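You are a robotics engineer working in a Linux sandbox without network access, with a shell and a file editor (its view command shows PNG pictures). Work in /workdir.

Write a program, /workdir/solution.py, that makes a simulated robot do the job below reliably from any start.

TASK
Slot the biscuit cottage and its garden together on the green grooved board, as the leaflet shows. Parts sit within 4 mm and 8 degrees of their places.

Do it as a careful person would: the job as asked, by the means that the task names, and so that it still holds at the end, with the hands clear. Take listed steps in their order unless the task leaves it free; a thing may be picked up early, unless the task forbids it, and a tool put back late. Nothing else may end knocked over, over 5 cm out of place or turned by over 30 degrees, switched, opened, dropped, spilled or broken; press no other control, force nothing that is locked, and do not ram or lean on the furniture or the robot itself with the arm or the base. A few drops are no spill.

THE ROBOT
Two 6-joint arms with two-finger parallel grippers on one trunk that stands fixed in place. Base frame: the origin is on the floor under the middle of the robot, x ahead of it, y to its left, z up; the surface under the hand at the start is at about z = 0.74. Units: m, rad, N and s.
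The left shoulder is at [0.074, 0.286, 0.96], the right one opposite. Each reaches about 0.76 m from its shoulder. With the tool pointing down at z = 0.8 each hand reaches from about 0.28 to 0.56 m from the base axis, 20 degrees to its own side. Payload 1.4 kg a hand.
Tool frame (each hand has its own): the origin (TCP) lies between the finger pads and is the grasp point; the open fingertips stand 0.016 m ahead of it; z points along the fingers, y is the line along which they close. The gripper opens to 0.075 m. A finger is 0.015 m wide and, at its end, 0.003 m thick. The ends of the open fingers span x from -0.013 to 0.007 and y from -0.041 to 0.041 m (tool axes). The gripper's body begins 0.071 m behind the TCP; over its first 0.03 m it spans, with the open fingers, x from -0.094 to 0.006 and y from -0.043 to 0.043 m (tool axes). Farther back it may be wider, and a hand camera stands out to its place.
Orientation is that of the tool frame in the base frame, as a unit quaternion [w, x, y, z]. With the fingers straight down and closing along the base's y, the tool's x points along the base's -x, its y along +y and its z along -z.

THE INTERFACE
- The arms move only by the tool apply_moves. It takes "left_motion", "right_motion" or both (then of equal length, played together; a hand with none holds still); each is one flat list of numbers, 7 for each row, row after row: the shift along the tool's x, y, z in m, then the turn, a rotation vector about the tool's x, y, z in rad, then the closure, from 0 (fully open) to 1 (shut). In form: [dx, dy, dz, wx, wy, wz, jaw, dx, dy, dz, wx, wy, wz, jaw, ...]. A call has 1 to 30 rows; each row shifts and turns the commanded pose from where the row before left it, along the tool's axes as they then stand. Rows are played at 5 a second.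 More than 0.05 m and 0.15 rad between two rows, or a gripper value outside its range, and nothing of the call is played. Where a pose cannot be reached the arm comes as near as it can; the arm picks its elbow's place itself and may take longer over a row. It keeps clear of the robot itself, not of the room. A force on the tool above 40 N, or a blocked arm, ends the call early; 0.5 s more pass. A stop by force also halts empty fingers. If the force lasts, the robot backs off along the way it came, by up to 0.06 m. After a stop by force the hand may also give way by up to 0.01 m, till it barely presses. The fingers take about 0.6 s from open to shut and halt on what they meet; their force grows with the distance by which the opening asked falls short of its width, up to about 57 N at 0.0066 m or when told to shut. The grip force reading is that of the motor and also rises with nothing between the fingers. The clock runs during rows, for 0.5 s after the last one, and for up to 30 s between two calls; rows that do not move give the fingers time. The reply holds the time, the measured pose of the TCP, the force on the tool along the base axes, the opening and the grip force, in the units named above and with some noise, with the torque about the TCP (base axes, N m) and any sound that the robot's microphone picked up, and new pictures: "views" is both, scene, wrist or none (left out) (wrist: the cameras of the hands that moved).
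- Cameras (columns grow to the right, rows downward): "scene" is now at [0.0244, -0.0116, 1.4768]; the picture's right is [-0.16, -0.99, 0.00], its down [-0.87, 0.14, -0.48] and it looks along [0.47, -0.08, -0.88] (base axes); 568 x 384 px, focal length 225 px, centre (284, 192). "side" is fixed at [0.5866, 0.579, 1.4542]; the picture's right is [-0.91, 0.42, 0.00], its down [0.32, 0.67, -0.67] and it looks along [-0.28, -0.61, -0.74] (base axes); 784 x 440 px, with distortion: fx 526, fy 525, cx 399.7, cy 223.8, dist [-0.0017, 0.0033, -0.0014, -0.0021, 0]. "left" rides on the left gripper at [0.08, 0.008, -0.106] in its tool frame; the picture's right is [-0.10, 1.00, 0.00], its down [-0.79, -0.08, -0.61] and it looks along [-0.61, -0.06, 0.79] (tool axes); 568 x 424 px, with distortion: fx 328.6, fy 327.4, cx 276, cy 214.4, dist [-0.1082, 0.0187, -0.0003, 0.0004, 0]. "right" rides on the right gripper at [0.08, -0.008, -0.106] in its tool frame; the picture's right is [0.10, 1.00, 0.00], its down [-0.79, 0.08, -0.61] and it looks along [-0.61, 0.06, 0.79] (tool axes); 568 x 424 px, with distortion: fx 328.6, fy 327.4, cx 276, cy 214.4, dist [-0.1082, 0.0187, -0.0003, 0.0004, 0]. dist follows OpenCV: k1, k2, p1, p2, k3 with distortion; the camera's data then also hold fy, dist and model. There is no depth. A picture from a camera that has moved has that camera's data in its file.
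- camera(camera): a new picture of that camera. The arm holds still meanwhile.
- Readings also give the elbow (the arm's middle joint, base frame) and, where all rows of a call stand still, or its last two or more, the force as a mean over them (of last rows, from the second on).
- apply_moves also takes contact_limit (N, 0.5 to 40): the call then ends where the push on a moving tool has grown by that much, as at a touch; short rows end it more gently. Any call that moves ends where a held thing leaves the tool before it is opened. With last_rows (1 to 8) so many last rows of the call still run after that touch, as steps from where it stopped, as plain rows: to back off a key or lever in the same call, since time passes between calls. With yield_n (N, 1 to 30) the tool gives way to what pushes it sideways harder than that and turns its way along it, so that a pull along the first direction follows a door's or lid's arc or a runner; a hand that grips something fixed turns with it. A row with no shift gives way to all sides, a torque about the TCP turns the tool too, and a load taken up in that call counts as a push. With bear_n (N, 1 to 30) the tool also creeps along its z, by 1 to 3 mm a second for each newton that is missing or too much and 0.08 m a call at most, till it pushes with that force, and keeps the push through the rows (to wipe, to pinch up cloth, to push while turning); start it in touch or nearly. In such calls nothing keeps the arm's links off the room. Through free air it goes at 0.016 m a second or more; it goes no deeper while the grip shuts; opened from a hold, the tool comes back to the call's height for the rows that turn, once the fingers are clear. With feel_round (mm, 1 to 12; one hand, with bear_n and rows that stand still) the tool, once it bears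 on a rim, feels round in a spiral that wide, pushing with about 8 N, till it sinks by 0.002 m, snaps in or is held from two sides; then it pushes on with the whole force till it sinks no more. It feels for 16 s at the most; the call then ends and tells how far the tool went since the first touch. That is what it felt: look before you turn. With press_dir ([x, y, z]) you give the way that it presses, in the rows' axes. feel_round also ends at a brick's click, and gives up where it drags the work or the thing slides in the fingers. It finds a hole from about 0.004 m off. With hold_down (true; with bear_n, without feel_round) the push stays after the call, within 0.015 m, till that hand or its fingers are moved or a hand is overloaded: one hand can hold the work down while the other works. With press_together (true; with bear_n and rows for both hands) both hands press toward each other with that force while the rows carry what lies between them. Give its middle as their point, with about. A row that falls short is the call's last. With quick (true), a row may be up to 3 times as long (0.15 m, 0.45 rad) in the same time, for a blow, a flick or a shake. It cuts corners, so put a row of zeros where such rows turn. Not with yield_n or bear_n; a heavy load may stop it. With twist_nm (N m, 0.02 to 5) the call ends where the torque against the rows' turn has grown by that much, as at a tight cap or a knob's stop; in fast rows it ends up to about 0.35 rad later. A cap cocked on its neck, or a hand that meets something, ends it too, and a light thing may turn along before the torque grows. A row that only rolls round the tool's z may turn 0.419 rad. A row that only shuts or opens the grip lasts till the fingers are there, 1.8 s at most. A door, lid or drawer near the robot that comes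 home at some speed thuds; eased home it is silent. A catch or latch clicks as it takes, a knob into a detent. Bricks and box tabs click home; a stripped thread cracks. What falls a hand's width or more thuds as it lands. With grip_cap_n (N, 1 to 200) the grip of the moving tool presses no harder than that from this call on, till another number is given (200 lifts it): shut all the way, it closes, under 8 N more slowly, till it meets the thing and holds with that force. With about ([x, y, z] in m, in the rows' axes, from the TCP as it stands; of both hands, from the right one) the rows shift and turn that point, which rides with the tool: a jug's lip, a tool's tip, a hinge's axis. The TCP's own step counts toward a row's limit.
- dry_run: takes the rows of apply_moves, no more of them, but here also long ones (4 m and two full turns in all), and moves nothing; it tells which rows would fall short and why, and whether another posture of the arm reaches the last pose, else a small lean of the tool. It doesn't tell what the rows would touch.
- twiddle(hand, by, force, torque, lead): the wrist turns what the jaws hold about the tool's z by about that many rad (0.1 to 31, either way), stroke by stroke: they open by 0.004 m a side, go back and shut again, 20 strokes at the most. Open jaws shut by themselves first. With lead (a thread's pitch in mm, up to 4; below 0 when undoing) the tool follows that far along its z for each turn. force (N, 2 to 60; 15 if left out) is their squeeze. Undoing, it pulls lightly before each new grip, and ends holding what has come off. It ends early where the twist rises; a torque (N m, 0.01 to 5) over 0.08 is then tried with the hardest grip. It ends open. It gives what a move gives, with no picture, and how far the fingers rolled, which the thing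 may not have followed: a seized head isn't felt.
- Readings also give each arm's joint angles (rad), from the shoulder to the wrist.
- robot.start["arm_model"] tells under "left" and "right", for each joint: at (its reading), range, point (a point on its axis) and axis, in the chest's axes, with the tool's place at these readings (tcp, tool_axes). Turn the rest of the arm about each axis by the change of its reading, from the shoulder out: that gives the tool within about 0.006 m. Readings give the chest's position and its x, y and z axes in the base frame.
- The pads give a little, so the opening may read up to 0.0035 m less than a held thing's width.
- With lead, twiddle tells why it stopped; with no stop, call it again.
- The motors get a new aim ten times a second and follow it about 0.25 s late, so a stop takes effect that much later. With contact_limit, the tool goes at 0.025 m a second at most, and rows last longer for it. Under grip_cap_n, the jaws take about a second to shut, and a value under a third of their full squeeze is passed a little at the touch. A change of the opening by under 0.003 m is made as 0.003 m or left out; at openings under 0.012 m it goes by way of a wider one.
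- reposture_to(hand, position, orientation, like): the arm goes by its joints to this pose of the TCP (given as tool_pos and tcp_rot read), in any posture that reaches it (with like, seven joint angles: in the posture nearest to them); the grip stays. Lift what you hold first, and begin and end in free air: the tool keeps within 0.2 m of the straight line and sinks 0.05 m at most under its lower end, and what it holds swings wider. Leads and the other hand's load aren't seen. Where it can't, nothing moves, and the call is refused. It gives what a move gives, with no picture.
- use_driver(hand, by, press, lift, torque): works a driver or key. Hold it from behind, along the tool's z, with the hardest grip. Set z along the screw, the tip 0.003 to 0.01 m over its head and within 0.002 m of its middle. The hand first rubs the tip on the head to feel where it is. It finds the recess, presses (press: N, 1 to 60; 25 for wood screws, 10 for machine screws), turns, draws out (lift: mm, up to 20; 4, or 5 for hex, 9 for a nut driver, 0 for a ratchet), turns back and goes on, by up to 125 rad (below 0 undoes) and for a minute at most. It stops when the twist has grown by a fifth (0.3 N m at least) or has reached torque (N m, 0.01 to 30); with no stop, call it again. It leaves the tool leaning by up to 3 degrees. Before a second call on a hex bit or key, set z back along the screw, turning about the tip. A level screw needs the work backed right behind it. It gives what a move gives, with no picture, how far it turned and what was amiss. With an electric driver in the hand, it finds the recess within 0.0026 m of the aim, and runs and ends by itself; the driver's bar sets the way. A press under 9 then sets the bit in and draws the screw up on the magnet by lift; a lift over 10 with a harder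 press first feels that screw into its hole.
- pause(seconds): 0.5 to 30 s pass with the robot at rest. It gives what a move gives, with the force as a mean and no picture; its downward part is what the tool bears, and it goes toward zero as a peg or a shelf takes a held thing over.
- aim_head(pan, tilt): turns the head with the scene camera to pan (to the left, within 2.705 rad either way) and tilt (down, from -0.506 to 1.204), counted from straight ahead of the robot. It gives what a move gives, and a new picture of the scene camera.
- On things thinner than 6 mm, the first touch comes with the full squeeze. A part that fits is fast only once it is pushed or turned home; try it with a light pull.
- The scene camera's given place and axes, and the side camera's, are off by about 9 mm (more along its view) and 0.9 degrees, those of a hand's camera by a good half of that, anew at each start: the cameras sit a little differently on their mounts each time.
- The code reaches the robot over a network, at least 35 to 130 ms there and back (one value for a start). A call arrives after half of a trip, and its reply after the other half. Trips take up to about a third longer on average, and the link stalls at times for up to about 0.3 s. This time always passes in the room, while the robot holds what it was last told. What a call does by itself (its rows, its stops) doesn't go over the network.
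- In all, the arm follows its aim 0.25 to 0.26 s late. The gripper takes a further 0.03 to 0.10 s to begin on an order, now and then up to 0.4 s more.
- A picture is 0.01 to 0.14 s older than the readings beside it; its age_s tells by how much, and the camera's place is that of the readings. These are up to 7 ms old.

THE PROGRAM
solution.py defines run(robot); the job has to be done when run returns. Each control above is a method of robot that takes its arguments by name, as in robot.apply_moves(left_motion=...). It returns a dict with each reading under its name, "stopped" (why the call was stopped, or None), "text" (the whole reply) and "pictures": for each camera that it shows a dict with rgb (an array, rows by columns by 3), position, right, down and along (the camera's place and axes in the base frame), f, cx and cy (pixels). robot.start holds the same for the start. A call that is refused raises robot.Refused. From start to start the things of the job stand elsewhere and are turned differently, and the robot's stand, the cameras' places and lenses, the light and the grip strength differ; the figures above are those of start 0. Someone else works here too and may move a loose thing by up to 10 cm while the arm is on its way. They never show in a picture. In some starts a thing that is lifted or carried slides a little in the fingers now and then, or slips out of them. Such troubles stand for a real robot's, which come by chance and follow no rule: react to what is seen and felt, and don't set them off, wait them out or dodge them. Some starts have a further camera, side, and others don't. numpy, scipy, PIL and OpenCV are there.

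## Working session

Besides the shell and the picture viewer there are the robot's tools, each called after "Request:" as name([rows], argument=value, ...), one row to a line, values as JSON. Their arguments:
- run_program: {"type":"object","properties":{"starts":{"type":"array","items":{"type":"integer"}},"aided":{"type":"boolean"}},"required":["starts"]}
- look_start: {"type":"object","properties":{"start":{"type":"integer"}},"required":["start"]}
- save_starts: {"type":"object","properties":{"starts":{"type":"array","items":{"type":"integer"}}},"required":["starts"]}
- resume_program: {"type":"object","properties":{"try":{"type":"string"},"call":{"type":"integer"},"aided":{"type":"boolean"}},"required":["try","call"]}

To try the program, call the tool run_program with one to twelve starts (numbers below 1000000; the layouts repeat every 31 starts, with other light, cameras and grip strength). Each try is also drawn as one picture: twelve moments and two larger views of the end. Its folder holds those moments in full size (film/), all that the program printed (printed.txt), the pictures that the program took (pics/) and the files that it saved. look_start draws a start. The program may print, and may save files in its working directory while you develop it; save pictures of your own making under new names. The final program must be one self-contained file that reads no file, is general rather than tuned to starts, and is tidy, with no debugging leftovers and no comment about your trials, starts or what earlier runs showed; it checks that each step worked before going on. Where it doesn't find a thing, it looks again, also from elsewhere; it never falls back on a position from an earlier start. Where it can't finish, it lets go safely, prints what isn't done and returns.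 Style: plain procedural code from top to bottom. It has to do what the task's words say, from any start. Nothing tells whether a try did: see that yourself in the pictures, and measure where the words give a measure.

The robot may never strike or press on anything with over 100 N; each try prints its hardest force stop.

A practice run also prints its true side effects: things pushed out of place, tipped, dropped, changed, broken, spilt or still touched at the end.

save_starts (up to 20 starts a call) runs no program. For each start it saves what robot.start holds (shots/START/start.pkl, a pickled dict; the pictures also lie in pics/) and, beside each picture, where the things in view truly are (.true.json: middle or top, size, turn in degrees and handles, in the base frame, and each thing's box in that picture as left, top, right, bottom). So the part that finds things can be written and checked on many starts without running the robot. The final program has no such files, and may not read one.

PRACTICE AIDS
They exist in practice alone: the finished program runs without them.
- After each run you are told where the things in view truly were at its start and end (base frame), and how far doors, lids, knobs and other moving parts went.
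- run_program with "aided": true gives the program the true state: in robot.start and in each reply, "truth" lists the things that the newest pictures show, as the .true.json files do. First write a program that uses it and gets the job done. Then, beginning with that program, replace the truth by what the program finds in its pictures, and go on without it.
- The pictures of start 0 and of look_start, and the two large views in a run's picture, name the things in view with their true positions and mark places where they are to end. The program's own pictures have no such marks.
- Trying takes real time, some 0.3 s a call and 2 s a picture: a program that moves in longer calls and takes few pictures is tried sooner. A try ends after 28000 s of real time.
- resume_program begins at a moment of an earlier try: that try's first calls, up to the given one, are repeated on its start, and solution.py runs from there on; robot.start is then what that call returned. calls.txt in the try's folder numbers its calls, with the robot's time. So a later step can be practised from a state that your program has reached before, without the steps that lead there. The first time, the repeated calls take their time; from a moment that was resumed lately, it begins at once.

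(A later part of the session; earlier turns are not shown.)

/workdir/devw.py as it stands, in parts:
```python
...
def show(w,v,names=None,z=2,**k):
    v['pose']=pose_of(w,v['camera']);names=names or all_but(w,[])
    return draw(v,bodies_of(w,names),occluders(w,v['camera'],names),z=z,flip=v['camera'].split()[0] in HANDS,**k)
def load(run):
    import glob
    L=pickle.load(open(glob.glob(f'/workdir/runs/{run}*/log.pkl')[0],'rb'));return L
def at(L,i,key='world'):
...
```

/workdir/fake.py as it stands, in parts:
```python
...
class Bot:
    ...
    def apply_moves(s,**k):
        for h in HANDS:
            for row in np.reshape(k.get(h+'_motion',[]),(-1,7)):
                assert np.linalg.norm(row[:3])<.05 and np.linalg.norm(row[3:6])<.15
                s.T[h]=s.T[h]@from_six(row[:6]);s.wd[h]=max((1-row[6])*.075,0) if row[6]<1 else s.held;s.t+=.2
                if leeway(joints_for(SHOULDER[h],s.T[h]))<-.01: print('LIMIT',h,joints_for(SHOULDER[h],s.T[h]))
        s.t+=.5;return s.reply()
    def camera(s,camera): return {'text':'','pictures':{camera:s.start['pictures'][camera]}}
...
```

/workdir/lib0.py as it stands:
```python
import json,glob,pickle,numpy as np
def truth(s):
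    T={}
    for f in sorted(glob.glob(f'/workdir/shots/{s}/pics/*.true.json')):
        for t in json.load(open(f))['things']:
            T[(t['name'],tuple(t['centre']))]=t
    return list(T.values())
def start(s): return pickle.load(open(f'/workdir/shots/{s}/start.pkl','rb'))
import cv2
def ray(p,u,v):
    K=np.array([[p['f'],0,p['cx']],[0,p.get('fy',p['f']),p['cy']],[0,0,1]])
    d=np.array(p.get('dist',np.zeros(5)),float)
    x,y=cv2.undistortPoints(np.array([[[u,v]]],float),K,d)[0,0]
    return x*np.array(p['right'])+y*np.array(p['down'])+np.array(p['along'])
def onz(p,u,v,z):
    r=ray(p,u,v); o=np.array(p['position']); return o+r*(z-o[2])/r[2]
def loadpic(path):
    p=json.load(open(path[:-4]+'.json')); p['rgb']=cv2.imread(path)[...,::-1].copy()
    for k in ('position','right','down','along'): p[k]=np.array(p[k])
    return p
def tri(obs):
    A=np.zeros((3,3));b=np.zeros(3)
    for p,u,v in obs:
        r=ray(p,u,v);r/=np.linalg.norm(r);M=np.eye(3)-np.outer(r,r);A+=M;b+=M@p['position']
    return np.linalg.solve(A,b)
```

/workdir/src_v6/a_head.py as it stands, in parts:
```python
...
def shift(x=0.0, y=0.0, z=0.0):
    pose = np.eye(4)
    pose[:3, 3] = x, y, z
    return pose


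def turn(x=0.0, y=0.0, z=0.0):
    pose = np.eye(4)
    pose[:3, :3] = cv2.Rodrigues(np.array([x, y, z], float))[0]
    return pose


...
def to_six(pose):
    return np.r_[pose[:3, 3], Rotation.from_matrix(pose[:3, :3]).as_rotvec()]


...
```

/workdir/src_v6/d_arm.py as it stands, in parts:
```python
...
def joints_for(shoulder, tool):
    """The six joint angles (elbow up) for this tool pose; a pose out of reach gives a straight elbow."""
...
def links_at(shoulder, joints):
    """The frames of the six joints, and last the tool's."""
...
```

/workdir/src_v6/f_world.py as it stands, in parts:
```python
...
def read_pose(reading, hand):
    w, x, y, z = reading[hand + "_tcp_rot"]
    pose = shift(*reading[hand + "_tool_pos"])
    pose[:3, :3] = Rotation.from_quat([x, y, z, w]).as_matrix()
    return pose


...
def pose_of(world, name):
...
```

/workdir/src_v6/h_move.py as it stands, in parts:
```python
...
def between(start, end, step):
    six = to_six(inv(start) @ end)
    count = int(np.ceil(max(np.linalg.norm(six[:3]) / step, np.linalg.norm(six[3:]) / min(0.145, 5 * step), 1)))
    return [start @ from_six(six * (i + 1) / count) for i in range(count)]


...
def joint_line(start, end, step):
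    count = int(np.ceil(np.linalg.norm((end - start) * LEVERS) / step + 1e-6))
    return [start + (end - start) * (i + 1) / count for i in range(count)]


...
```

View /workdir/runs/039_start99/film/11_777s.png

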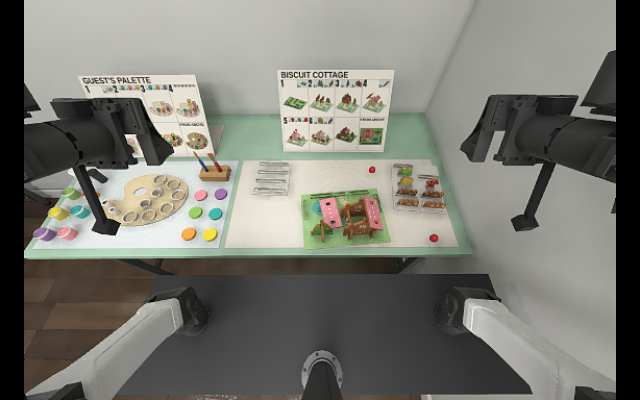

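```bash
cd /workdir && python3 - <<'E'
from devw import *
L=load('039_start99');ims=[]
for i in (94,95):
    w,v=at(L,i,'after');ims.append(show(w,v,['roof 1'],z=1))
cv2.imwrite('v/a.png',np.hstack(ims))
print(np.round(to_six(inv(pose_of(w,'board'))@pose_of(w,'roof 1'))*[1e3,1e3,1e3,57.3,57.3,57.3],1))
E
cat v/lie.py
```

```text
[ 46.  -11.7  10.7  -5.2  -5.2 -82.6]
import sys;sys.path.insert(0,'/workdir')
import plantest as P
from devw import *
import core,time
from multiprocessing import Pool
def one(i):
    rng=np.random.default_rng(i);s=int(rng.integers(31));kind=[k for k in ORDER if k!='gumdrop'][i%9]
    sys.argv[1:]=['0'];w=P.world_of(str(s),i);t0=time.time()
    for k in ORDER[:ORDER.index(kind)]:
        for n,pl in zip(open_work(w,k)[1],PLACES[k]): put(w,n,k,'board',pl,GROOVE_PLAY)
    n=open_work(w,kind)[1][0];a=pose_of(w,n)[:3,3];b=(pose_of(w,'board')@PLACES[kind][0])[:3,3]
    for _ in range(100):
        p=a+(b-a)*rng.uniform(.1,1)+rng.normal(0,.03,3);lay_down(w,n,shift(*p[:2],TABLE_Z)@turn(z=rng.uniform(0,6.28))@resting_pose(kind));pr=prop_up(w,n)
        if surroundings(w,[n])['things'].query(skin_of(bodies_of(w,[n])))[0].min()>0 and cKDTree(skin_of(bodies_of(w,[n]))[:,:2]).query((lambda o:o[o[:,2]>.765][:,:2])(skin_of(bodies_of(w,all_but(w,[n])))))[0].min()>.002: break
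    T=pose_of(w,n);P.OUT.clear();ok=build(w,kind);N=(T@SHAPES[kind][0]['frame'])[2,2];up=T[:2,2] if kind!='roof' else T[:2,0]
    return '%d L%d %s at %s head %d tilt %d %s %s %ds'%(i,s,kind,(T[:3,3]*1e3).round(),np.degrees(np.arctan2(up[1],up[0])),np.degrees(np.arccos(min(abs(N),1))),'OK' if ok else '******','|'.join(P.OUT),time.time()-t0)
if __name__=='__main__':
    for l in Pool(2).imap(one,range(int(sys.argv[1]),int(sys.argv[2]))): print(l,flush=True)
```

View /workdir/v/a.png

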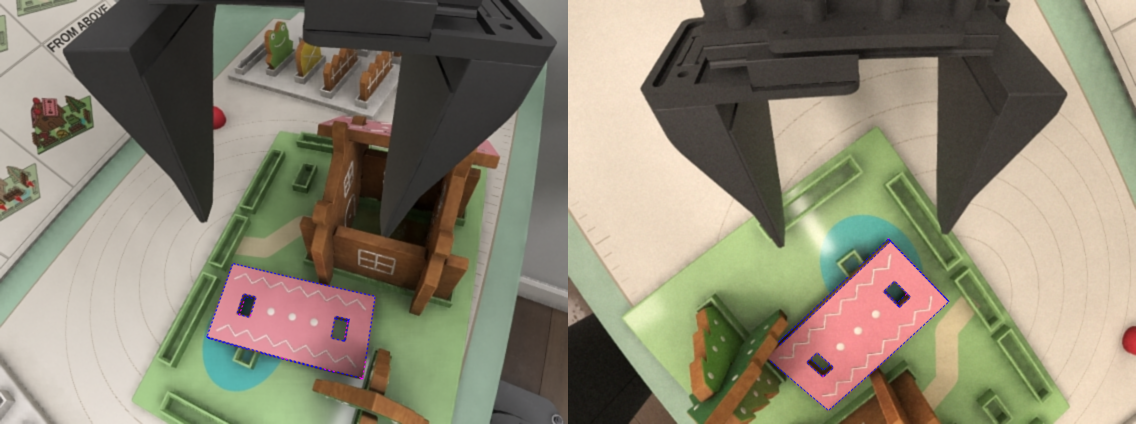

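```bash
cd /workdir && cat > solution.py <<'E'
import sys; sys.path.insert(0,'/workdir')
from core import *
def run(robot):
    R=read_pose(robot.start,'left')[:3,:3];ims=[]
    for i,d in enumerate([(0,0,.04)]*3+[(0,-.04,0)]*3+[(0,.04,0)]*3+[(0,-.04,0)]*3+[(0,.04,0)]*3):
        r=robot.apply_moves(left_motion=[*(np.array(d)@R/2),0,0,0,1]*2,views='wrist')
        print(r['t'],r['left_tool_pos'],r['left_grip_width'],r['left_gripper_force'],r['stopped'])
        if r['stopped']: break
E
```

```text
(no output)
```

Request:
resume_program(try="039_start99", call=393)

```text
start 99: the program ran to its end; ended at 743 s after 9 calls; force stops 0; side effects: none; picture: runs/049_start99/film.png
truly, at the start (base frame, m): grooved board middle [0.387, -0.078, 0.747], turned 95.0 degrees; wall biscuit middle [0.543, 0.194, 0.778], turned -92.0 degrees; wall biscuit middle [0.501, 0.195, 0.778], turned -92.0 degrees; gable biscuit middle [0.627, 0.191, 0.807], turned -92.0 degrees; gable biscuit middle [0.585, 0.192, 0.807], turned -92.0 degrees; cleft tree biscuit middle [0.553, -0.415, 0.784], turned -97.0 degrees; pointed tree biscuit middle [0.608, -0.329, 0.793], turned -97.0 degrees; frog biscuit middle [0.564, -0.323, 0.775], turned -97.0 degrees; toadstool biscuit middle [0.508, -0.41, 0.772], turned -97.0 degrees; fence biscuit middle [0.464, -0.405, 0.767], turned -97.0 degrees; fence biscuit middle [0.474, -0.313, 0.767], turned -97.0 degrees; fence biscuit middle [0.419, -0.399, 0.767], turned -97.0 degrees; fence biscuit middle [0.429, -0.308, 0.767], turned -97.0 degrees; gate biscuit middle [0.519, -0.318, 0.771], turned -97.0 degrees; roof biscuit middle [0.412, 0.216, 0.744], turned -83.0 degrees; roof biscuit middle [0.319, 0.239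, 0.744], turned -89.0 degrees
truly, at the end (base frame, m): grooved board middle [0.387, -0.078, 0.747], turned 95.0 degrees; wall biscuit middle [0.354, -0.09, 0.775], turned -175.0 degrees; wall biscuit middle [0.36, -0.162, 0.775], turned -175.0 degrees; gable biscuit middle [0.392, -0.122, 0.804], turned -85.0 degrees; gable biscuit middle [0.322, -0.129, 0.804], turned -85.0 degrees; cleft tree biscuit middle [0.325, -0.002, 0.781], turned -85.0 degrees; pointed tree biscuit middle [0.325, -0.002, 0.79], turned 6.0 degrees; frog biscuit middle [0.564, -0.323, 0.775], turned -97.0 degrees; toadstool biscuit middle [0.508, -0.41, 0.772], turned -97.0 degrees; fence biscuit middle [0.464, -0.405, 0.767], turned -97.0 degrees; fence biscuit middle [0.474, -0.314, 0.767], turned -97.0 degrees; fence biscuit middle [0.419, -0.399, 0.767], turned -97.0 degrees; fence biscuit middle [0.429, -0.308, 0.767], turned -97.0 degrees; gate biscuit middle [0.519, -0.319, 0.771], turned -97.0 degrees; roof biscuit middle [0.43, 0.236, 0.744], turned -93.0 degrees; roof biscuit middle [0.361, -0.163, 0.824], turned -174.0 degrees
734.2 [0.4103, 0.2176, 0.8201] 0.0566 11.2 None
735.3 [0.4106, 0.2172, 0.8596] 0.0566 11.2 None
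736.3 [0.4101, 0.2168, 0.8984] 0.0566 11.4 None
737.3 [0.4115, 0.1772, 0.9024] 0.0566 10.9 None
738.3 [0.4118, 0.1374, 0.902] 0.0566 11.2 None
739.4 [0.4114, 0.1196, 0.9019] 0.0566 11.3 None
740.5 [0.4124, 0.1578, 0.9004] 0.0566 10.2 None
741.5 [0.4126, 0.1981, 0.8996] 0.0566 10.2 None
743.0 [0.4131, 0.2376, 0.8999] 0.0458 0.1 stopped in row 2 (left hand): the held thing left the tool; the commanded pose is now the measured one
```

```bash
cd /workdir && cat > solution.py <<'E'
import sys; sys.path.insert(0,'/workdir')
from core import *
def run(robot):
    aim=[read_pose(robot.start,'left')]
    def go(T,**k):
        P=[aim[0]]+between(aim[0],T,.02);aim[0]=T
        r=robot.apply_moves(left_motion=np.ravel([[*to_six(inv(a)@b),1] for a,b in zip(P,P[1:])]).tolist(),**k)
        print(r['t'],r['left_tool_pos'],r['left_grip_width'],r['left_gripper_force'],r['stopped']);return r['stopped']
    go(shift(z=.12)@aim[0])
    go(aim[0]@turn(y=(1.35 if (aim[0]@turn(y=1.35))[1,2]<0 else -1.35)),views='both')
    for d in [(0,-.04,0)]*2+[(0,.04,0)]*2+[(0,-.04,0)]*2+[(0,.04,0)]*2+[(0,-.04,0)]*2:
        if go(shift(*d)@aim[0]): break
    robot.camera(camera='left')
E
```

```text
(no output)
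```

Request:
resume_program(try="039_start99", call=393)

```text
start 99: the program ran to its end; ended at 750 s after 13 calls; force stops 0; side effects: cot roof1 is still touched; picture: runs/050_start99/film.png
truly, at the start (base frame, m): grooved board middle [0.387, -0.078, 0.747], turned 95.0 degrees; wall biscuit middle [0.543, 0.194, 0.778], turned -92.0 degrees; wall biscuit middle [0.501, 0.195, 0.778], turned -92.0 degrees; gable biscuit middle [0.627, 0.191, 0.807], turned -92.0 degrees; gable biscuit middle [0.585, 0.192, 0.807], turned -92.0 degrees; cleft tree biscuit middle [0.553, -0.415, 0.784], turned -97.0 degrees; pointed tree biscuit middle [0.608, -0.329, 0.793], turned -97.0 degrees; frog biscuit middle [0.564, -0.323, 0.775], turned -97.0 degrees; toadstool biscuit middle [0.508, -0.41, 0.772], turned -97.0 degrees; fence biscuit middle [0.464, -0.405, 0.767], turned -97.0 degrees; fence biscuit middle [0.474, -0.313, 0.767], turned -97.0 degrees; fence biscuit middle [0.419, -0.399, 0.767], turned -97.0 degrees; fence biscuit middle [0.429, -0.308, 0.767], turned -97.0 degrees; gate biscuit middle [0.519, -0.318, 0.771], turned -97.0 degrees; roof biscuit middle [0.412, 0.216, 0.744], turned -83.0 degrees; roof biscuit middle [0.319, 0.239, 0.744], turned -89.0 degrees
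truly, at the end (base frame, m): grooved board middle [0.387, -0.078, 0.747], turned 95.0 degrees; wall biscuit middle [0.354, -0.09, 0.775], turned -175.0 degrees; wall biscuit middle [0.36, -0.162, 0.775], turned -175.0 degrees; gable biscuit middle [0.392, -0.122, 0.804], turned -85.0 degrees; gable biscuit middle [0.322, -0.129, 0.804], turned -85.0 degrees; cleft tree biscuit middle [0.325, -0.002, 0.781], turned -85.0 degrees; pointed tree biscuit middle [0.325, -0.002, 0.79], turned 6.0 degrees; frog biscuit middle [0.564, -0.323, 0.775], turned -97.0 degrees; toadstool biscuit middle [0.508, -0.41, 0.772], turned -97.0 degrees; fence biscuit middle [0.464, -0.405, 0.767], turned -97.0 degrees; fence biscuit middle [0.474, -0.314, 0.767], turned -97.0 degrees; fence biscuit middle [0.419, -0.399, 0.767], turned -97.0 degrees; fence biscuit middle [0.429, -0.308, 0.767], turned -97.0 degrees; gate biscuit middle [0.519, -0.319, 0.771], turned -97.0 degrees; roof biscuit middle [0.41, 0.125, 0.898], turned -84.0 degrees; roof biscuit middle [0.361, -0.163, 0.824], turned -174.0 degrees
735.0 [0.4097, 0.2166, 0.8981] 0.0566 11.2 None
738.5 [0.4104, 0.2155, 0.9011] 0.0566 11.1 None
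739.7 [0.412, 0.1779, 0.8985] 0.0566 10.7 None
740.7 [0.4124, 0.1376, 0.8992] 0.0566 11.4 None
741.7 [0.4112, 0.1755, 0.9008] 0.0566 10.3 None
743.0 [0.4107, 0.2154, 0.9031] 0.0566 10.7 None
744.2 [0.4122, 0.1773, 0.8995] 0.0566 11.1 None
745.2 [0.4121, 0.1374, 0.8985] 0.0566 10.7 None
746.2 [0.4105, 0.176, 0.9008] 0.0566 10.5 None
747.4 [0.4117, 0.2158, 0.9022] 0.0566 10.9 None
748.6 [0.4126, 0.1778, 0.8985] 0.0566 10.4 None
749.6 [0.4123, 0.1384, 0.8992] 0.0566 10.5 None
```

```bash
cd /workdir && ls runs/050_start99/pics/*.png && python3 -c "
import cv2,glob,numpy as np
f=sorted(glob.glob('runs/050_start99/pics/*left.png'));cv2.imwrite('v/a.png',np.hstack([cv2.imread(x) for x in f[-2:]]))"
```

```text
runs/050_start99/pics/441_left.png
runs/050_start99/pics/441_scene.png
runs/050_start99/pics/452_left.png
```

View /workdir/v/a.png

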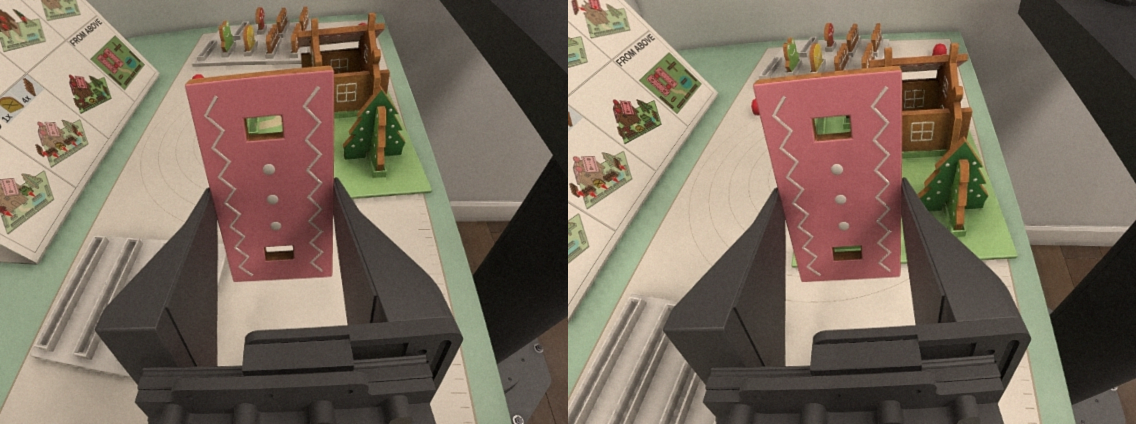

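```bash
cd /workdir && ls runs/049_start99/pics/*.png && python3 -c "
import cv2,glob,numpy as np
f=sorted(glob.glob('runs/049_start99/pics/*left.png'));I=[cv2.imread(x)[60:330,130:400] for x in f[-9:]];I+=[I[0]*0]
cv2.imwrite('v/a.png',np.vstack([np.hstack(I[:5]),np.hstack(I[5:])]))"
```

```text
runs/049_start99/pics/439_left.png
runs/049_start99/pics/440_left.png
runs/049_start99/pics/441_left.png
runs/049_start99/pics/442_left.png
runs/049_start99/pics/443_left.png
runs/049_start99/pics/444_left.png
runs/049_start99/pics/445_left.png
runs/049_start99/pics/446_left.png
runs/049_start99/pics/447_left.png
```

View /workdir/v/a.png

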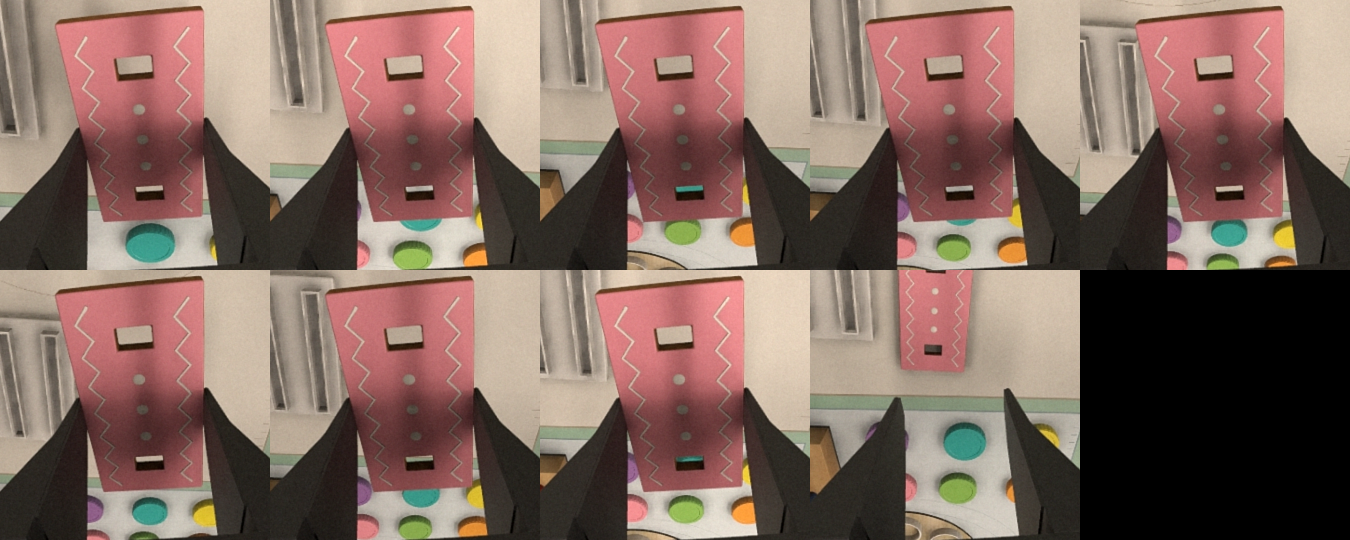

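```bash
cd /workdir && cat > solution.py <<'E'
import sys; sys.path.insert(0,'/workdir')
from core import *
def run(robot):
    aim={h:read_pose(robot.start,h) for h in HANDS}
    def go(h,T,j,**k):
        q0,q1=joints_for(SHOULDER[h],aim[h]),joints_for(SHOULDER[h],T)
        P=[aim[h]]
        for q in joint_line(q0,q1,.03): P+=between(P[-1],links_at(SHOULDER[h],q)[-1],.04)
        aim[h]=T;rows=[[*to_six(inv(a)@b),j] for a,b in zip(P,P[1:])]
        for i in range(0,len(rows),30): r=robot.apply_moves(**{h+'_motion':np.ravel(rows[i:i+30]).tolist()},**k)
        print(r[h+'_tool_pos'],r['stopped'])
    go('left',shift(z=.14)@aim['left'],1)
    go('left',aim['left']@turn(y=(1.35 if (aim['left']@turn(y=1.35))[1,2]<0 else -1.35)),1)
    go('right',shift(.40,-.08,.97)@turn(z=1.3)@turn(y=-1.5)@DOWN,0)
    robot.camera(camera='right')
E
```

```text
(no output)
```

Request:
resume_program(try="039_start99", call=393)

```text
start 99: the program ran to its end; ended at 745 s after 4 calls; force stops 0; side effects: cot roof1 is still touched; picture: runs/051_start99/film.png
truly, at the start (base frame, m): grooved board middle [0.387, -0.078, 0.747], turned 95.0 degrees; wall biscuit middle [0.543, 0.194, 0.778], turned -92.0 degrees; wall biscuit middle [0.501, 0.195, 0.778], turned -92.0 degrees; gable biscuit middle [0.627, 0.191, 0.807], turned -92.0 degrees; gable biscuit middle [0.585, 0.192, 0.807], turned -92.0 degrees; cleft tree biscuit middle [0.553, -0.415, 0.784], turned -97.0 degrees; pointed tree biscuit middle [0.608, -0.329, 0.793], turned -97.0 degrees; frog biscuit middle [0.564, -0.323, 0.775], turned -97.0 degrees; toadstool biscuit middle [0.508, -0.41, 0.772], turned -97.0 degrees; fence biscuit middle [0.464, -0.405, 0.767], turned -97.0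 degrees; fence biscuit middle [0.474, -0.313, 0.767], turned -97.0 degrees; fence biscuit middle [0.419, -0.399, 0.767], turned -97.0 degrees; fence biscuit middle [0.429, -0.308, 0.767], turned -97.0 degrees; gate biscuit middle [0.519, -0.318, 0.771], turned -97.0 degrees; roof biscuit middle [0.412, 0.216, 0.744], turned -83.0 degrees; roof biscuit middle [0.319, 0.239, 0.744], turned -89.0 degrees
truly, at the end (base frame, m): grooved board middle [0.387, -0.078, 0.747], turned 95.0 degrees; wall biscuit middle [0.354, -0.09, 0.775], turned -175.0 degrees; wall biscuit middle [0.36, -0.162, 0.775], turned -175.0 degrees; gable biscuit middle [0.392, -0.122, 0.804], turned -85.0 degrees; gable biscuit middle [0.322, -0.129, 0.804], turned -85.0 degrees; cleft tree biscuit middle [0.325, -0.002, 0.781], turned -85.0 degrees; pointed tree biscuit middle [0.325, -0.002, 0.79], turned 6.0 degrees; frog biscuit middle [0.564, -0.323, 0.775], turned -97.0 degrees; toadstool biscuit middle [0.508, -0.41, 0.772], turned -97.0 degrees; fence biscuit middle [0.464, -0.405, 0.767], turned -97.0 degrees; fence biscuit middle [0.474, -0.314, 0.767], turned -97.0 degrees; fence biscuit middle [0.419, -0.399, 0.767], turned -97.0 degrees; fence biscuit middle [0.429, -0.308, 0.767], turned -97.0 degrees; gate biscuit middle [0.519, -0.319, 0.771], turned -97.0 degrees; roof biscuit middle [0.408, 0.202, 0.918], turned -89.0 degrees; roof biscuit middle [0.361, -0.163, 0.824], turned -174.0 degrees
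[0.4107, 0.2169, 0.9183] None
[0.411, 0.2149, 0.922] None
[0.4018, -0.0823, 0.9722] None
```

```bash
cd /workdir && cp $(ls runs/051_start99/pics/*right.png | tail -1) v/a.png; cat src/e_vision.py; sed -n 1,201p src/f_world.py | grep -A45 "^def track"
```

```text
# ---------------------------------------------------------------- fitting shapes to pictures

LOG_AXES = np.array([[1 / 3, 1, 0.5], [1 / 3, -1, 0.5], [1 / 3, 0, -1]])


def tones(rgb):
    """Log brightness and two log colour ratios; a colour cast only adds to them."""
    return np.log(np.asarray(rgb, np.float32) + 8) @ LOG_AXES.astype(np.float32)


def camera_pose(picture):
    pose = shift(*picture["position"])
    pose[:3, :3] = Rotation.from_matrix(np.c_[picture["right"], picture["down"], picture["along"]]).as_matrix()
    return pose


def make_view(picture):
    rgb = cv2.GaussianBlur(picture["rgb"].astype(np.float32), (0, 0), 0.6)
    return {"pose": camera_pose(picture), "rgb": rgb, "tones": tones(rgb),
            "focal": np.array([picture["f"], picture.get("fy", picture["f"])]),
            "centre": np.array([picture["cx"], picture["cy"]]) - 0.5,
            "dist": np.array(picture.get("dist", np.zeros(5)), float)}


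def project(view, points):
    """Pixels of these points; those behind the camera or far aside land outside the picture."""
    local = carry(inv(view["pose"]), points)
    x, y = np.clip(local[:, :2] / np.maximum(local[:, 2:], 1e-6), -2, 2).T
    k1, k2, p1, p2, k3 = view["dist"]
    r2 = x * x + y * y
    gain = 1 + r2 * (k1 + r2 * (k2 + r2 * k3))
    bent = np.c_[x * gain + 2 * p1 * x * y + p2 * (r2 + 2 * x * x),
                 y * gain + 2 * p2 * x * y + p1 * (r2 + 2 * y * y)]
    return np.where(local[:, 2:] > 0.01, bent * view["focal"] + view["centre"], -1e4)


def rays_through(view, pixels):
    flat = (np.asarray(pixels, float) - view["centre"]) / view["focal"]
    flat = cv2.undistortPoints(flat.reshape(-1, 1, 2), np.eye(3), view["dist"])[:, 0]
    return unit(np.c_[flat, np.ones(len(flat))]) @ view["pose"][:3, :3].T


def in_picture(view, pixels, border):
    size = view["rgb"].shape[1::-1]
    return ((pixels > border) & (pixels < np.array(size) - 1 - border)).all(-1)


def sample(image, pixels):
    pixels = pixels.astype(np.float32)
    return cv2.remap(image, pixels[..., 0], pixels[..., 1], cv2.INTER_LINEAR, borderMode=cv2.BORDER_REPLICATE)


def visible_edges(view, movers, others, coarse=False):
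    """Points on the movers' edges that the camera can see, with the change of tone across each."""
    solids = [(body["pose"], solid) for body in movers for solid in body["solids"]]
    points = np.concatenate([carry(pose, solid["points"]) for pose, solid in solids])
    tangents, normals = (np.concatenate([solid[key] @ pose[:3, :3].T for pose, solid in solids])
                         for key in ("tangents", "normals"))
    eye, bodies = view["pose"][:3, 3], movers + others
    sight = unit(points - eye)
    tangents = tangents + np.cross(normals, sight)
    index = np.flatnonzero(in_picture(view, project(view, points), 3) & (np.abs((normals * sight).sum(1)) < 0.11))
    reach = np.linalg.norm(points[index] - eye, axis=1)
    index = index[cast(bodies, eye, sight[index])[0] > reach - 0.3 * MM]
    if len(index) == 0:
        return None
    points, tangents = points[index], tangents[index]
    pixels = project(view, points)
    run = project(view, points + tangents * MM) - pixels
    across = unit(run)[:, ::-1] * (1, -1)
    _, paint, normal, _ = cast(bodies, eye, rays_through(view, np.r_[pixels - 1.3 * across, pixels + 1.3 * across]))
    shade = 0.62 + 0.38 * normal[:, 2:]
    before, after = np.split(tones(RGB[paint] * np.maximum(shade, 0.45)), 2)
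    step = after - before
    slant = np.linalg.norm(np.cross(tangents, sight[index]), axis=1)
    contrast = np.linalg.norm(step[:, 1:], axis=1) - 0.08 if coarse else np.linalg.norm(step, axis=1)
    keep = (contrast > 0.12) & (slant > 0.12)
    if keep.sum() < 6:
        return None
    blur = np.hypot(1, 0.4 * MM * view["focal"][0] / np.linalg.norm(points - eye, axis=1))
    return {"points": points[keep], "across": across[keep], "step": step[keep], "blur": blur[keep],
            "weight": np.clip(np.linalg.norm(run[keep], axis=1) / 1.5, 0.15, 1)}


def edge_response(view, edges, pixels, coarse):
    """How well the picture shows each edge (first axis) at these pixels: about 1 for a clean match.

    A coarse search goes mostly by colour, which shadows and parallel creases do not imitate."""
    scale = np.array([0.15 if coarse else 0.67, 1, 1], np.float32)
    across = edges["across"][:, None] * (2.0 if coarse else 1.3)
    seen = (sample(view["tones"], pixels + across) - sample(view["tones"], pixels - across)) * scale
    step = edges["step"] * scale
    match = (seen * step[:, None]).sum(2) / np.maximum((step * step).sum(1), 0.03)[:, None]
    alike = (unit(seen) * unit(step)[:, None]).sum(2)
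    return np.maximum(match, 0) * np.maximum(alike, 0) ** (4 if coarse else 2)


def best_slide(view, edges, span):
    """The shift in the picture (pixels) under which most edges match."""
    edges = {key: value[::len(value) // 500 + 1] for key, value in edges.items()}
    line = np.arange(-span, span + 0.1, 1.5)
    slides = np.stack(np.meshgrid(line, line), -1).reshape(-1, 2)
    match = np.minimum(edge_response(view, edges, project(view, edges["points"])[:, None] + slides, True), 0.6)
    score = (edges["weight"] @ match).reshape(len(line), -1)
    score = cv2.GaussianBlur(score, (0, 0), 0.8).ravel() * (1 - 0.15 * (slides ** 2).sum(1) / span ** 2)
    return slides[score.argmax()]


def find_edges(view, edges, pixels, span):
    """The pixel of each edge in the picture, sought across it, and how clearly it shows."""
    offsets = np.arange(-span - 0.5, span + 0.6, 0.5)
    across = edges["across"][:, None]
    line = pixels[:, None] + offsets[:, None] * across
    match = edge_response(view, edges, line, span > 5) * in_picture(view, line, 2)
    peak = (match >= np.roll(match, 1, 1)) & (match >= np.roll(match, -1, 1))
    peak[:, [0, -1]] = False
    merit = peak * np.sqrt(np.minimum(match, 1.0)) * np.exp(-0.5 * (offsets / span) ** 2)
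    rows, best = np.arange(len(line)), merit.argmax(1)
    clear = np.clip((match[rows, best] * peak[rows, best] - 0.12) / 0.35, 0, 1)
    near = np.arange(-1.5, 1.6, 0.25)
    line = line[rows, best][:, None] + near[:, None] * across
    slope = sample(view["rgb"], line + 0.6 * across) - sample(view["rgb"], line - 0.6 * across)
    slope = np.maximum((slope * unit(slope[:, 4:9].sum(1))[:, None]).sum(2), 0)
    top = np.maximum(slope - 0.7 * slope.max(1, keepdims=True), 0) + 1e-9
    return (line * top[..., None]).sum(1) / top.sum(1)[:, None], clear


def pixel_rates(view, points, across, frame):
    """How far each edge point moves across its edge (pixels) as its body moves in this frame."""
    pixels = project(view, points)
    pull = np.stack([((project(view, points + d) - pixels) * across).sum(1) for d in np.eye(3) * 1e-5], 1) / 1e-5
    return np.c_[pull, np.cross(points - frame[:3, 3], pull)] @ np.kron(np.eye(2), frame[:3, :3])


def fit(view, movers, others, frame, prior):
    """The small motion, in frame, that brings the movers onto the picture.

    prior is the covariance of that motion. Returns it with the covariance that is left, the share
    of the edges that then match and their number; None where the movers are out of sight."""
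    edges = visible_edges(view, movers, others)
    if edges is None:
        return None
    rates = pixel_rates(view, edges["points"], edges["across"], frame)
    doubt = 3 * np.sqrt(np.percentile(((rates @ prior) * rates).sum(1), 80))
    spans = [span for span in (30, 20, 12, 8, 4) if span < 1.5 * doubt] + [3, 2.5]
    stiffness, six = np.linalg.inv(prior), np.zeros(6)
    for span in [None] * int(doubt > 10) + spans:
        motion = frame @ from_six(six) @ inv(frame)
        moved = [dict(body, pose=motion @ body["pose"]) for body in movers]
        edges = visible_edges(view, moved, others, span is None or span > 5) or visible_edges(view, moved, others)
        if edges is None:
            return None
        pixels = project(view, edges["points"])
        if span is None:
            found, clear, width = pixels + best_slide(view, edges, min(doubt, 48)), np.full(len(pixels), 0.1), 50
        else:
            (found, clear), width = find_edges(view, edges, pixels, span), np.maximum(span / 2, edges["blur"])
        home = carry(inv(motion), edges["points"])
        for _ in range(4):
            points = carry(frame @ from_six(six) @ inv(frame), home)
            miss = ((found - project(view, points)) * edges["across"]).sum(1)
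            rates = pixel_rates(view, points, edges["across"], frame @ from_six(six))
            weight = edges["weight"] * clear / (edges["blur"] * (1 + (miss / width) ** 2)) ** 2
            normal = rates.T @ (rates * weight[:, None]) + stiffness
            six = six + np.linalg.solve(normal, rates.T @ (weight * miss) - stiffness @ six)
    share = edges["weight"] @ ((np.abs(miss) < 1.05 * edges["blur"]) * (clear > 0.2)) / edges["weight"].sum()
    return {"six": six, "cov": np.linalg.inv(normal), "share": share, "count": edges["weight"].sum()}


def track(world, view, name, slacks=()):
    """Matches a thing to the picture and, if it fits, learns from that.

    Each slack is a way in which the thing may have been displaced; one is taken only if it fits far
    better, and none for a biscuit seen edge on. Returns the share of edges that match, or None where
    the thing is out of sight."""
    view["pose"], frame, group = pose_of(world, view["camera"]), pose_of(world, name), showing(world, name)
    movers, others = bodies_of(world, group), occluders(world, view["camera"], group)
    rates = rates_of(world, name, frame) - rates_of(world, view["camera"], frame)
    sight = carry(inv(frame), view["pose"][:3, 3])
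    known = rates @ world["cov"] @ rates.T + FIT_ERROR
    known[:3, :3] += np.outer(sight, sight) * SIZE_ERROR ** 2
    if world["things"][name]["kind"] in HALF_OUTLINES and abs(unit(sight)[1]) < 0.3:
        known, slacks = known + EDGE_ON_ERROR, ()
    best = None
    for slack, enough in zip([np.zeros((6, 6))] + [own_axes(world, name, slack) for slack in slacks], ENOUGH):
        result = fit(view, movers, others, frame, known + slack)
        if result and (best is None or result["share"] > CLEARLY_BETTER * best["share"]):
            best = dict(result, slack=slack)
        if best and best["share"] > enough:
            break
    if best is None or best["count"] < 12:
        return None
    if best["share"] >= GOOD_SHARE:
        loosen(world, name, best["slack"])
        prior = known + best["slack"]
        gain = world["cov"] @ rates.T @ np.linalg.inv(prior)
        world["cov"] -= gain @ (prior - best["cov"]) @ gain.T
        change = gain @ best["six"]
        for key, slot in world["slots"].items():
            if key in world["bias"]:
                world["bias"][key] += change[slot]
            elif key in world["things"]:
                world["things"][key]["local"] = world["things"][key]["local"] @ from_six(change[slot])
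    return best["share"]


def put_rack(world, rack, pose, cov):
    put(world, rack, rack, None, pose, cov)
    for number, (kind, x, y, heading) in enumerate(RACK_GROOVES[rack]):
        put(world, f"{kind} {number + 1}", kind, rack, spot(x, y, RACK_TOP, heading), GROOVE_PLAY)
```

View /workdir/v/a.png

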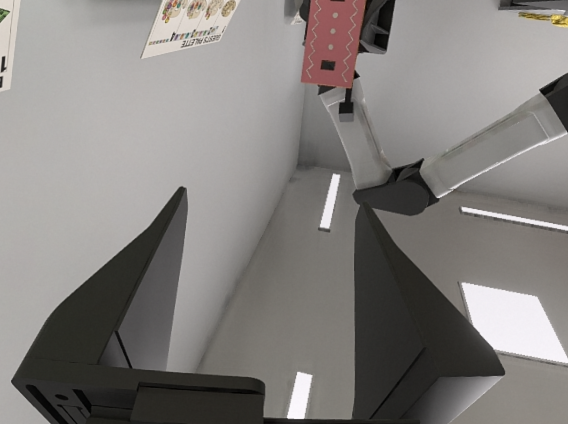

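```bash
cd /workdir && sed -n 1,156p src/f_world.py; grep -A32 "^def cast" src/b_solids.py; grep -n "RGB\b\|PAINT" src/b_solids.py | head -5; sed -n 1,14p src/b_solids.py
```

```text
# ---------------------------------------------------------------- what is where (a Kalman filter)
# Each thing (shoulders and cameras too) has a pose in its parent's frame and six unknowns: the error
# of that pose. Each arm has twelve more: the lasting errors of its joint readings, and their play.

def spread(x, y, z, roll, pitch, yaw):
    """A covariance from uncertainties in mm and degrees."""
    return np.diag(np.square([x * MM, y * MM, z * MM, roll * DEG, pitch * DEG, yaw * DEG]))


def on_table(shift_mm, turn_deg):
    return spread(shift_mm, shift_mm, 0.01, 0.01, 0.01, turn_deg)


JOINT_ERROR, JOINT_PLAY, TOOL_ERROR = 0.045, 0.0025, 4 * MM
SHOULDER_ERROR = spread(15, 15, 15, 1e-4, 1e-4, 1e-4)
MOUNT_ERROR = spread(3, 4, 6, 0.35, 0.35, 0.35)
HEAD_ERROR = spread(8, 8, 10, 0.7, 0.7, 0.7)
FIT_ERROR = spread(0.15, 0.15, 0.15, 0.07, 0.07, 0.07)
EDGE_ON_ERROR = spread(3, 0, 3, 0, 3, 0)
SIZE_ERROR = 0.003
GROOVE_PLAY = spread(0.8, 0.4, 0.15, 0.5, 0.15, 0.4)
GOOD_SHARE, CLEARLY_BETTER = 0.45, 1.28
ENOUGH = (0.7, 0.5, 0.0)


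def reset_unknowns(world, name, cov):
    if name not in world["slots"]:
        world["slots"][name] = slice(len(world["cov"]), len(world["cov"]) + 6)
        world["cov"] = np.pad(world["cov"], (0, 6))
    slot = world["slots"][name]
    world["cov"][slot, :] = world["cov"][:, slot] = 0
    world["cov"][slot, slot] = cov


def put(world, name, kind, parent, local, cov):
    world["things"][name] = {"kind": kind, "parent": parent, "local": local}
    reset_unknowns(world, name, cov)


def loosen(world, name, cov):
    slot = world["slots"][name]
    world["cov"][slot, slot] += cov


def read_pose(reading, hand):
    w, x, y, z = reading[hand + "_tcp_rot"]
    pose = shift(*reading[hand + "_tool_pos"])
    pose[:3, :3] = Rotation.from_quat([x, y, z, w]).as_matrix()
    return pose


def joint_bias(world, hand):
    return world["bias"][hand + " error"] + world["bias"][hand + " play"]


def shoulder_of(world, hand):
    return world["things"][hand + " shoulder"]["local"]


def true_joints(world, hand):
    return world["joints"][hand] + joint_bias(world, hand)


def take_reading(world, reading):
    """Notes where the arms are; a joint that has moved has taken up its play anew."""
    world["reading"] = reading
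    for hand in HANDS:
        joints = joints_for(SHOULDER[hand], read_pose(reading, hand))
        kept = np.exp(-np.abs(joints - world["joints"].get(hand, joints)) / 0.02)
        world["joints"][hand] = joints
        slot = world["slots"][hand + " play"]
        world["bias"][hand + " play"] *= kept
        world["cov"][slot, :] *= kept[:, None]
        world["cov"][:, slot] *= kept
        world["cov"][slot, slot] += np.diag((1 - kept ** 2) * JOINT_PLAY ** 2)


def new_world(robot):
    """The arms as they read at the start: their joints may be well off, but the tools lie near where they read."""
    world = {"robot": robot, "things": {}, "slots": {}, "cov": np.zeros((0, 0)), "bias": {}, "joints": {},
             "aim": {}, "jaw": {}, "lens": {}, "random": np.random.default_rng(0), "failed": [], "drawn": np.zeros(3),
             "corners": np.array([(0.45, -0.33, TABLE_Z), (0.45, 0.2, TABLE_Z)]), "wall": -1.0, "leaflet": -1.0}
    for hand in HANDS:
        for name, sigma in ((hand + " error", JOINT_ERROR), (hand + " play", JOINT_PLAY)):
            world["bias"][name] = np.zeros(6)
            reset_unknowns(world, name, np.eye(6) * sigma ** 2)
        put(world, hand + " shoulder", None, None, SHOULDER[hand], SHOULDER_ERROR)
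        world["aim"][hand], world["jaw"][hand] = read_pose(robot.start, hand), 0.0
        picture = robot.start["pictures"].get(hand) or robot.camera(camera=hand)["pictures"][hand]
        world["lens"][hand] = make_view(picture)
        put(world, hand + " camera", None, hand, inv(world["aim"][hand]) @ camera_pose(picture), MOUNT_ERROR)
    take_reading(world, robot.start)
    for hand in HANDS:
        rates = rates_of(world, hand, pose_of(world, hand))[:3]
        both = world["cov"] @ rates.T
        world["cov"] -= both @ np.linalg.solve(rates @ both + np.eye(3) * TOOL_ERROR ** 2, both.T)
    return world


def pose_of(world, name):
    if name is None:
        return np.eye(4)
    if name in HANDS:
        return links_at(shoulder_of(world, name), true_joints(world, name))[-1]
    thing = world["things"][name]
    return pose_of(world, thing["parent"]) @ thing["local"]


def rates_of(world, name, frame):
    """How a thing moves, in this frame, with each of the filter's unknowns."""
    rates = np.zeros((6, len(world["cov"])))
    while name in world["things"]:
        rates[:, world["slots"][name]] = adjoint(inv(frame) @ pose_of(world, name))
        name = world["things"][name]["parent"]
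    if name in HANDS:
        links = links_at(shoulder_of(world, name), true_joints(world, name))
        rates[:, world["slots"][name + " shoulder"]] = adjoint(inv(frame) @ shoulder_of(world, name))
        screws = np.transpose([adjoint(inv(frame) @ link)[:, 3 + axis] for link, axis in zip(links, JOINT_AXES)])
        rates[:, world["slots"][name + " error"]] = rates[:, world["slots"][name + " play"]] = screws
    return rates


def children(world, parent):
    return [name for name, thing in world["things"].items() if thing["parent"] == parent and thing["kind"]]


def bodies_of(world, names):
    return [{"pose": pose_of(world, name), "solids": SHAPES[world["things"][name]["kind"]]} for name in names]


def all_but(world, names):
    return [name for name, thing in world["things"].items() if thing["kind"] and name not in names]


def arm_now(world, hand):
    return arm_bodies(shoulder_of(world, hand), true_joints(world, hand), world["reading"][hand + "_grip_width"] + MM)


def occluders(world, camera, names):
    """Everything but these things that may stand in the camera's way."""
    bodies = bodies_of(world, all_but(world, names))
    for hand in HANDS:
        bodies += arm_now(world, hand)[:3 if camera == hand + " camera" else None]
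    return bodies


def own_axes(world, name, cov):
    """A covariance in a thing's own axes, from one given at the tool that holds it, or else in the room's axes."""
    parent, pose = world["things"][name]["parent"], pose_of(world, name)
    turned = adjoint(inv(pose) @ (pose_of(world, parent) if parent in HANDS else shift(*pose[:3, 3])))
    return turned @ cov @ turned.T


def showing(world, name):
    """What a thing is known by: itself and what stands on it, but a white rack on the white mat by its parts alone."""
    return [name] * (name not in RACK_GROOVES) + children(world, name) or [name]
def cast(bodies, eye, rays):
    """Distance, paint, surface normal and body number of what each ray meets first."""
    far = np.where(rays[:, 2] < 0, (TABLE_Z - 0.01 - eye[2]) / np.minimum(rays[:, 2], -1e-9), 9.0)
    paint = np.full(len(rays), PAINT["mat"])
    normal = np.tile((0.0, 0.0, 1.0), (len(rays), 1))
    owner = np.full(len(rays), -1)
    for number, body in enumerate(bodies):
        for solid in body["solids"]:
            frame = body["pose"] @ solid["frame"]
            start = carry(inv(frame), eye)
            to_middle = frame[:3, :3] @ (solid["box"].mean(0) - start)
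            radius = np.linalg.norm(solid["box"][1] - solid["box"][0]) / 2
            near = np.flatnonzero(to_middle @ to_middle - (rays @ to_middle) ** 2 < radius ** 2)
            local = rays[near] @ frame[:3, :3] + 1e-15
            slabs = (solid["box"][:, None] + [[[-1e-6]], [[1e-6]]] - start) / local
            inside = slabs.min(0).max(1) < slabs.max(0).min(1)
            if inside.any():
                near = near[inside]
                t, p, n = (hit_lump if "planes" in solid else hit_prism)(solid, start, local[inside])
                first = t < far[near]
                near = near[first]
                far[near], paint[near], owner[near] = t[first], p[first], number
                normal[near] = n[first] @ frame[:3, :3].T
    return far, paint, normal, owner


3:PAINTS = {
10:PAINT = {name: i for i, name in enumerate(PAINTS)}
11:RGB = np.array(list(PAINTS.values()), float)
63:            "face": PAINT[face], "side": PAINT[side], "skin": carry(frame, skin),
76:    return {"frame": np.eye(4), "planes": np.unique(hull.equations.round(7), axis=0), "face": PAINT[paint],
# ---------------------------------------------------------------- solids

PAINTS = {
    "mat": (215, 210, 200), "rack": (205, 204, 200), "lawn": (140, 185, 115),
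    "rail": (165, 215, 135), "pond": (65, 175, 170), "path": (230, 212, 175),
    "biscuit": (170, 105, 55), "leaf": (115, 160, 60), "fir": (45, 105, 60),
    "red": (190, 45, 45), "yellow": (205, 175, 55), "pink": (228, 140, 155),
    "finger": (55, 55, 55),
}
PAINT = {name: i for i, name in enumerate(PAINTS)}
RGB = np.array(list(PAINTS.values()), float)
UPRIGHT = turn(x=90 * DEG)
```

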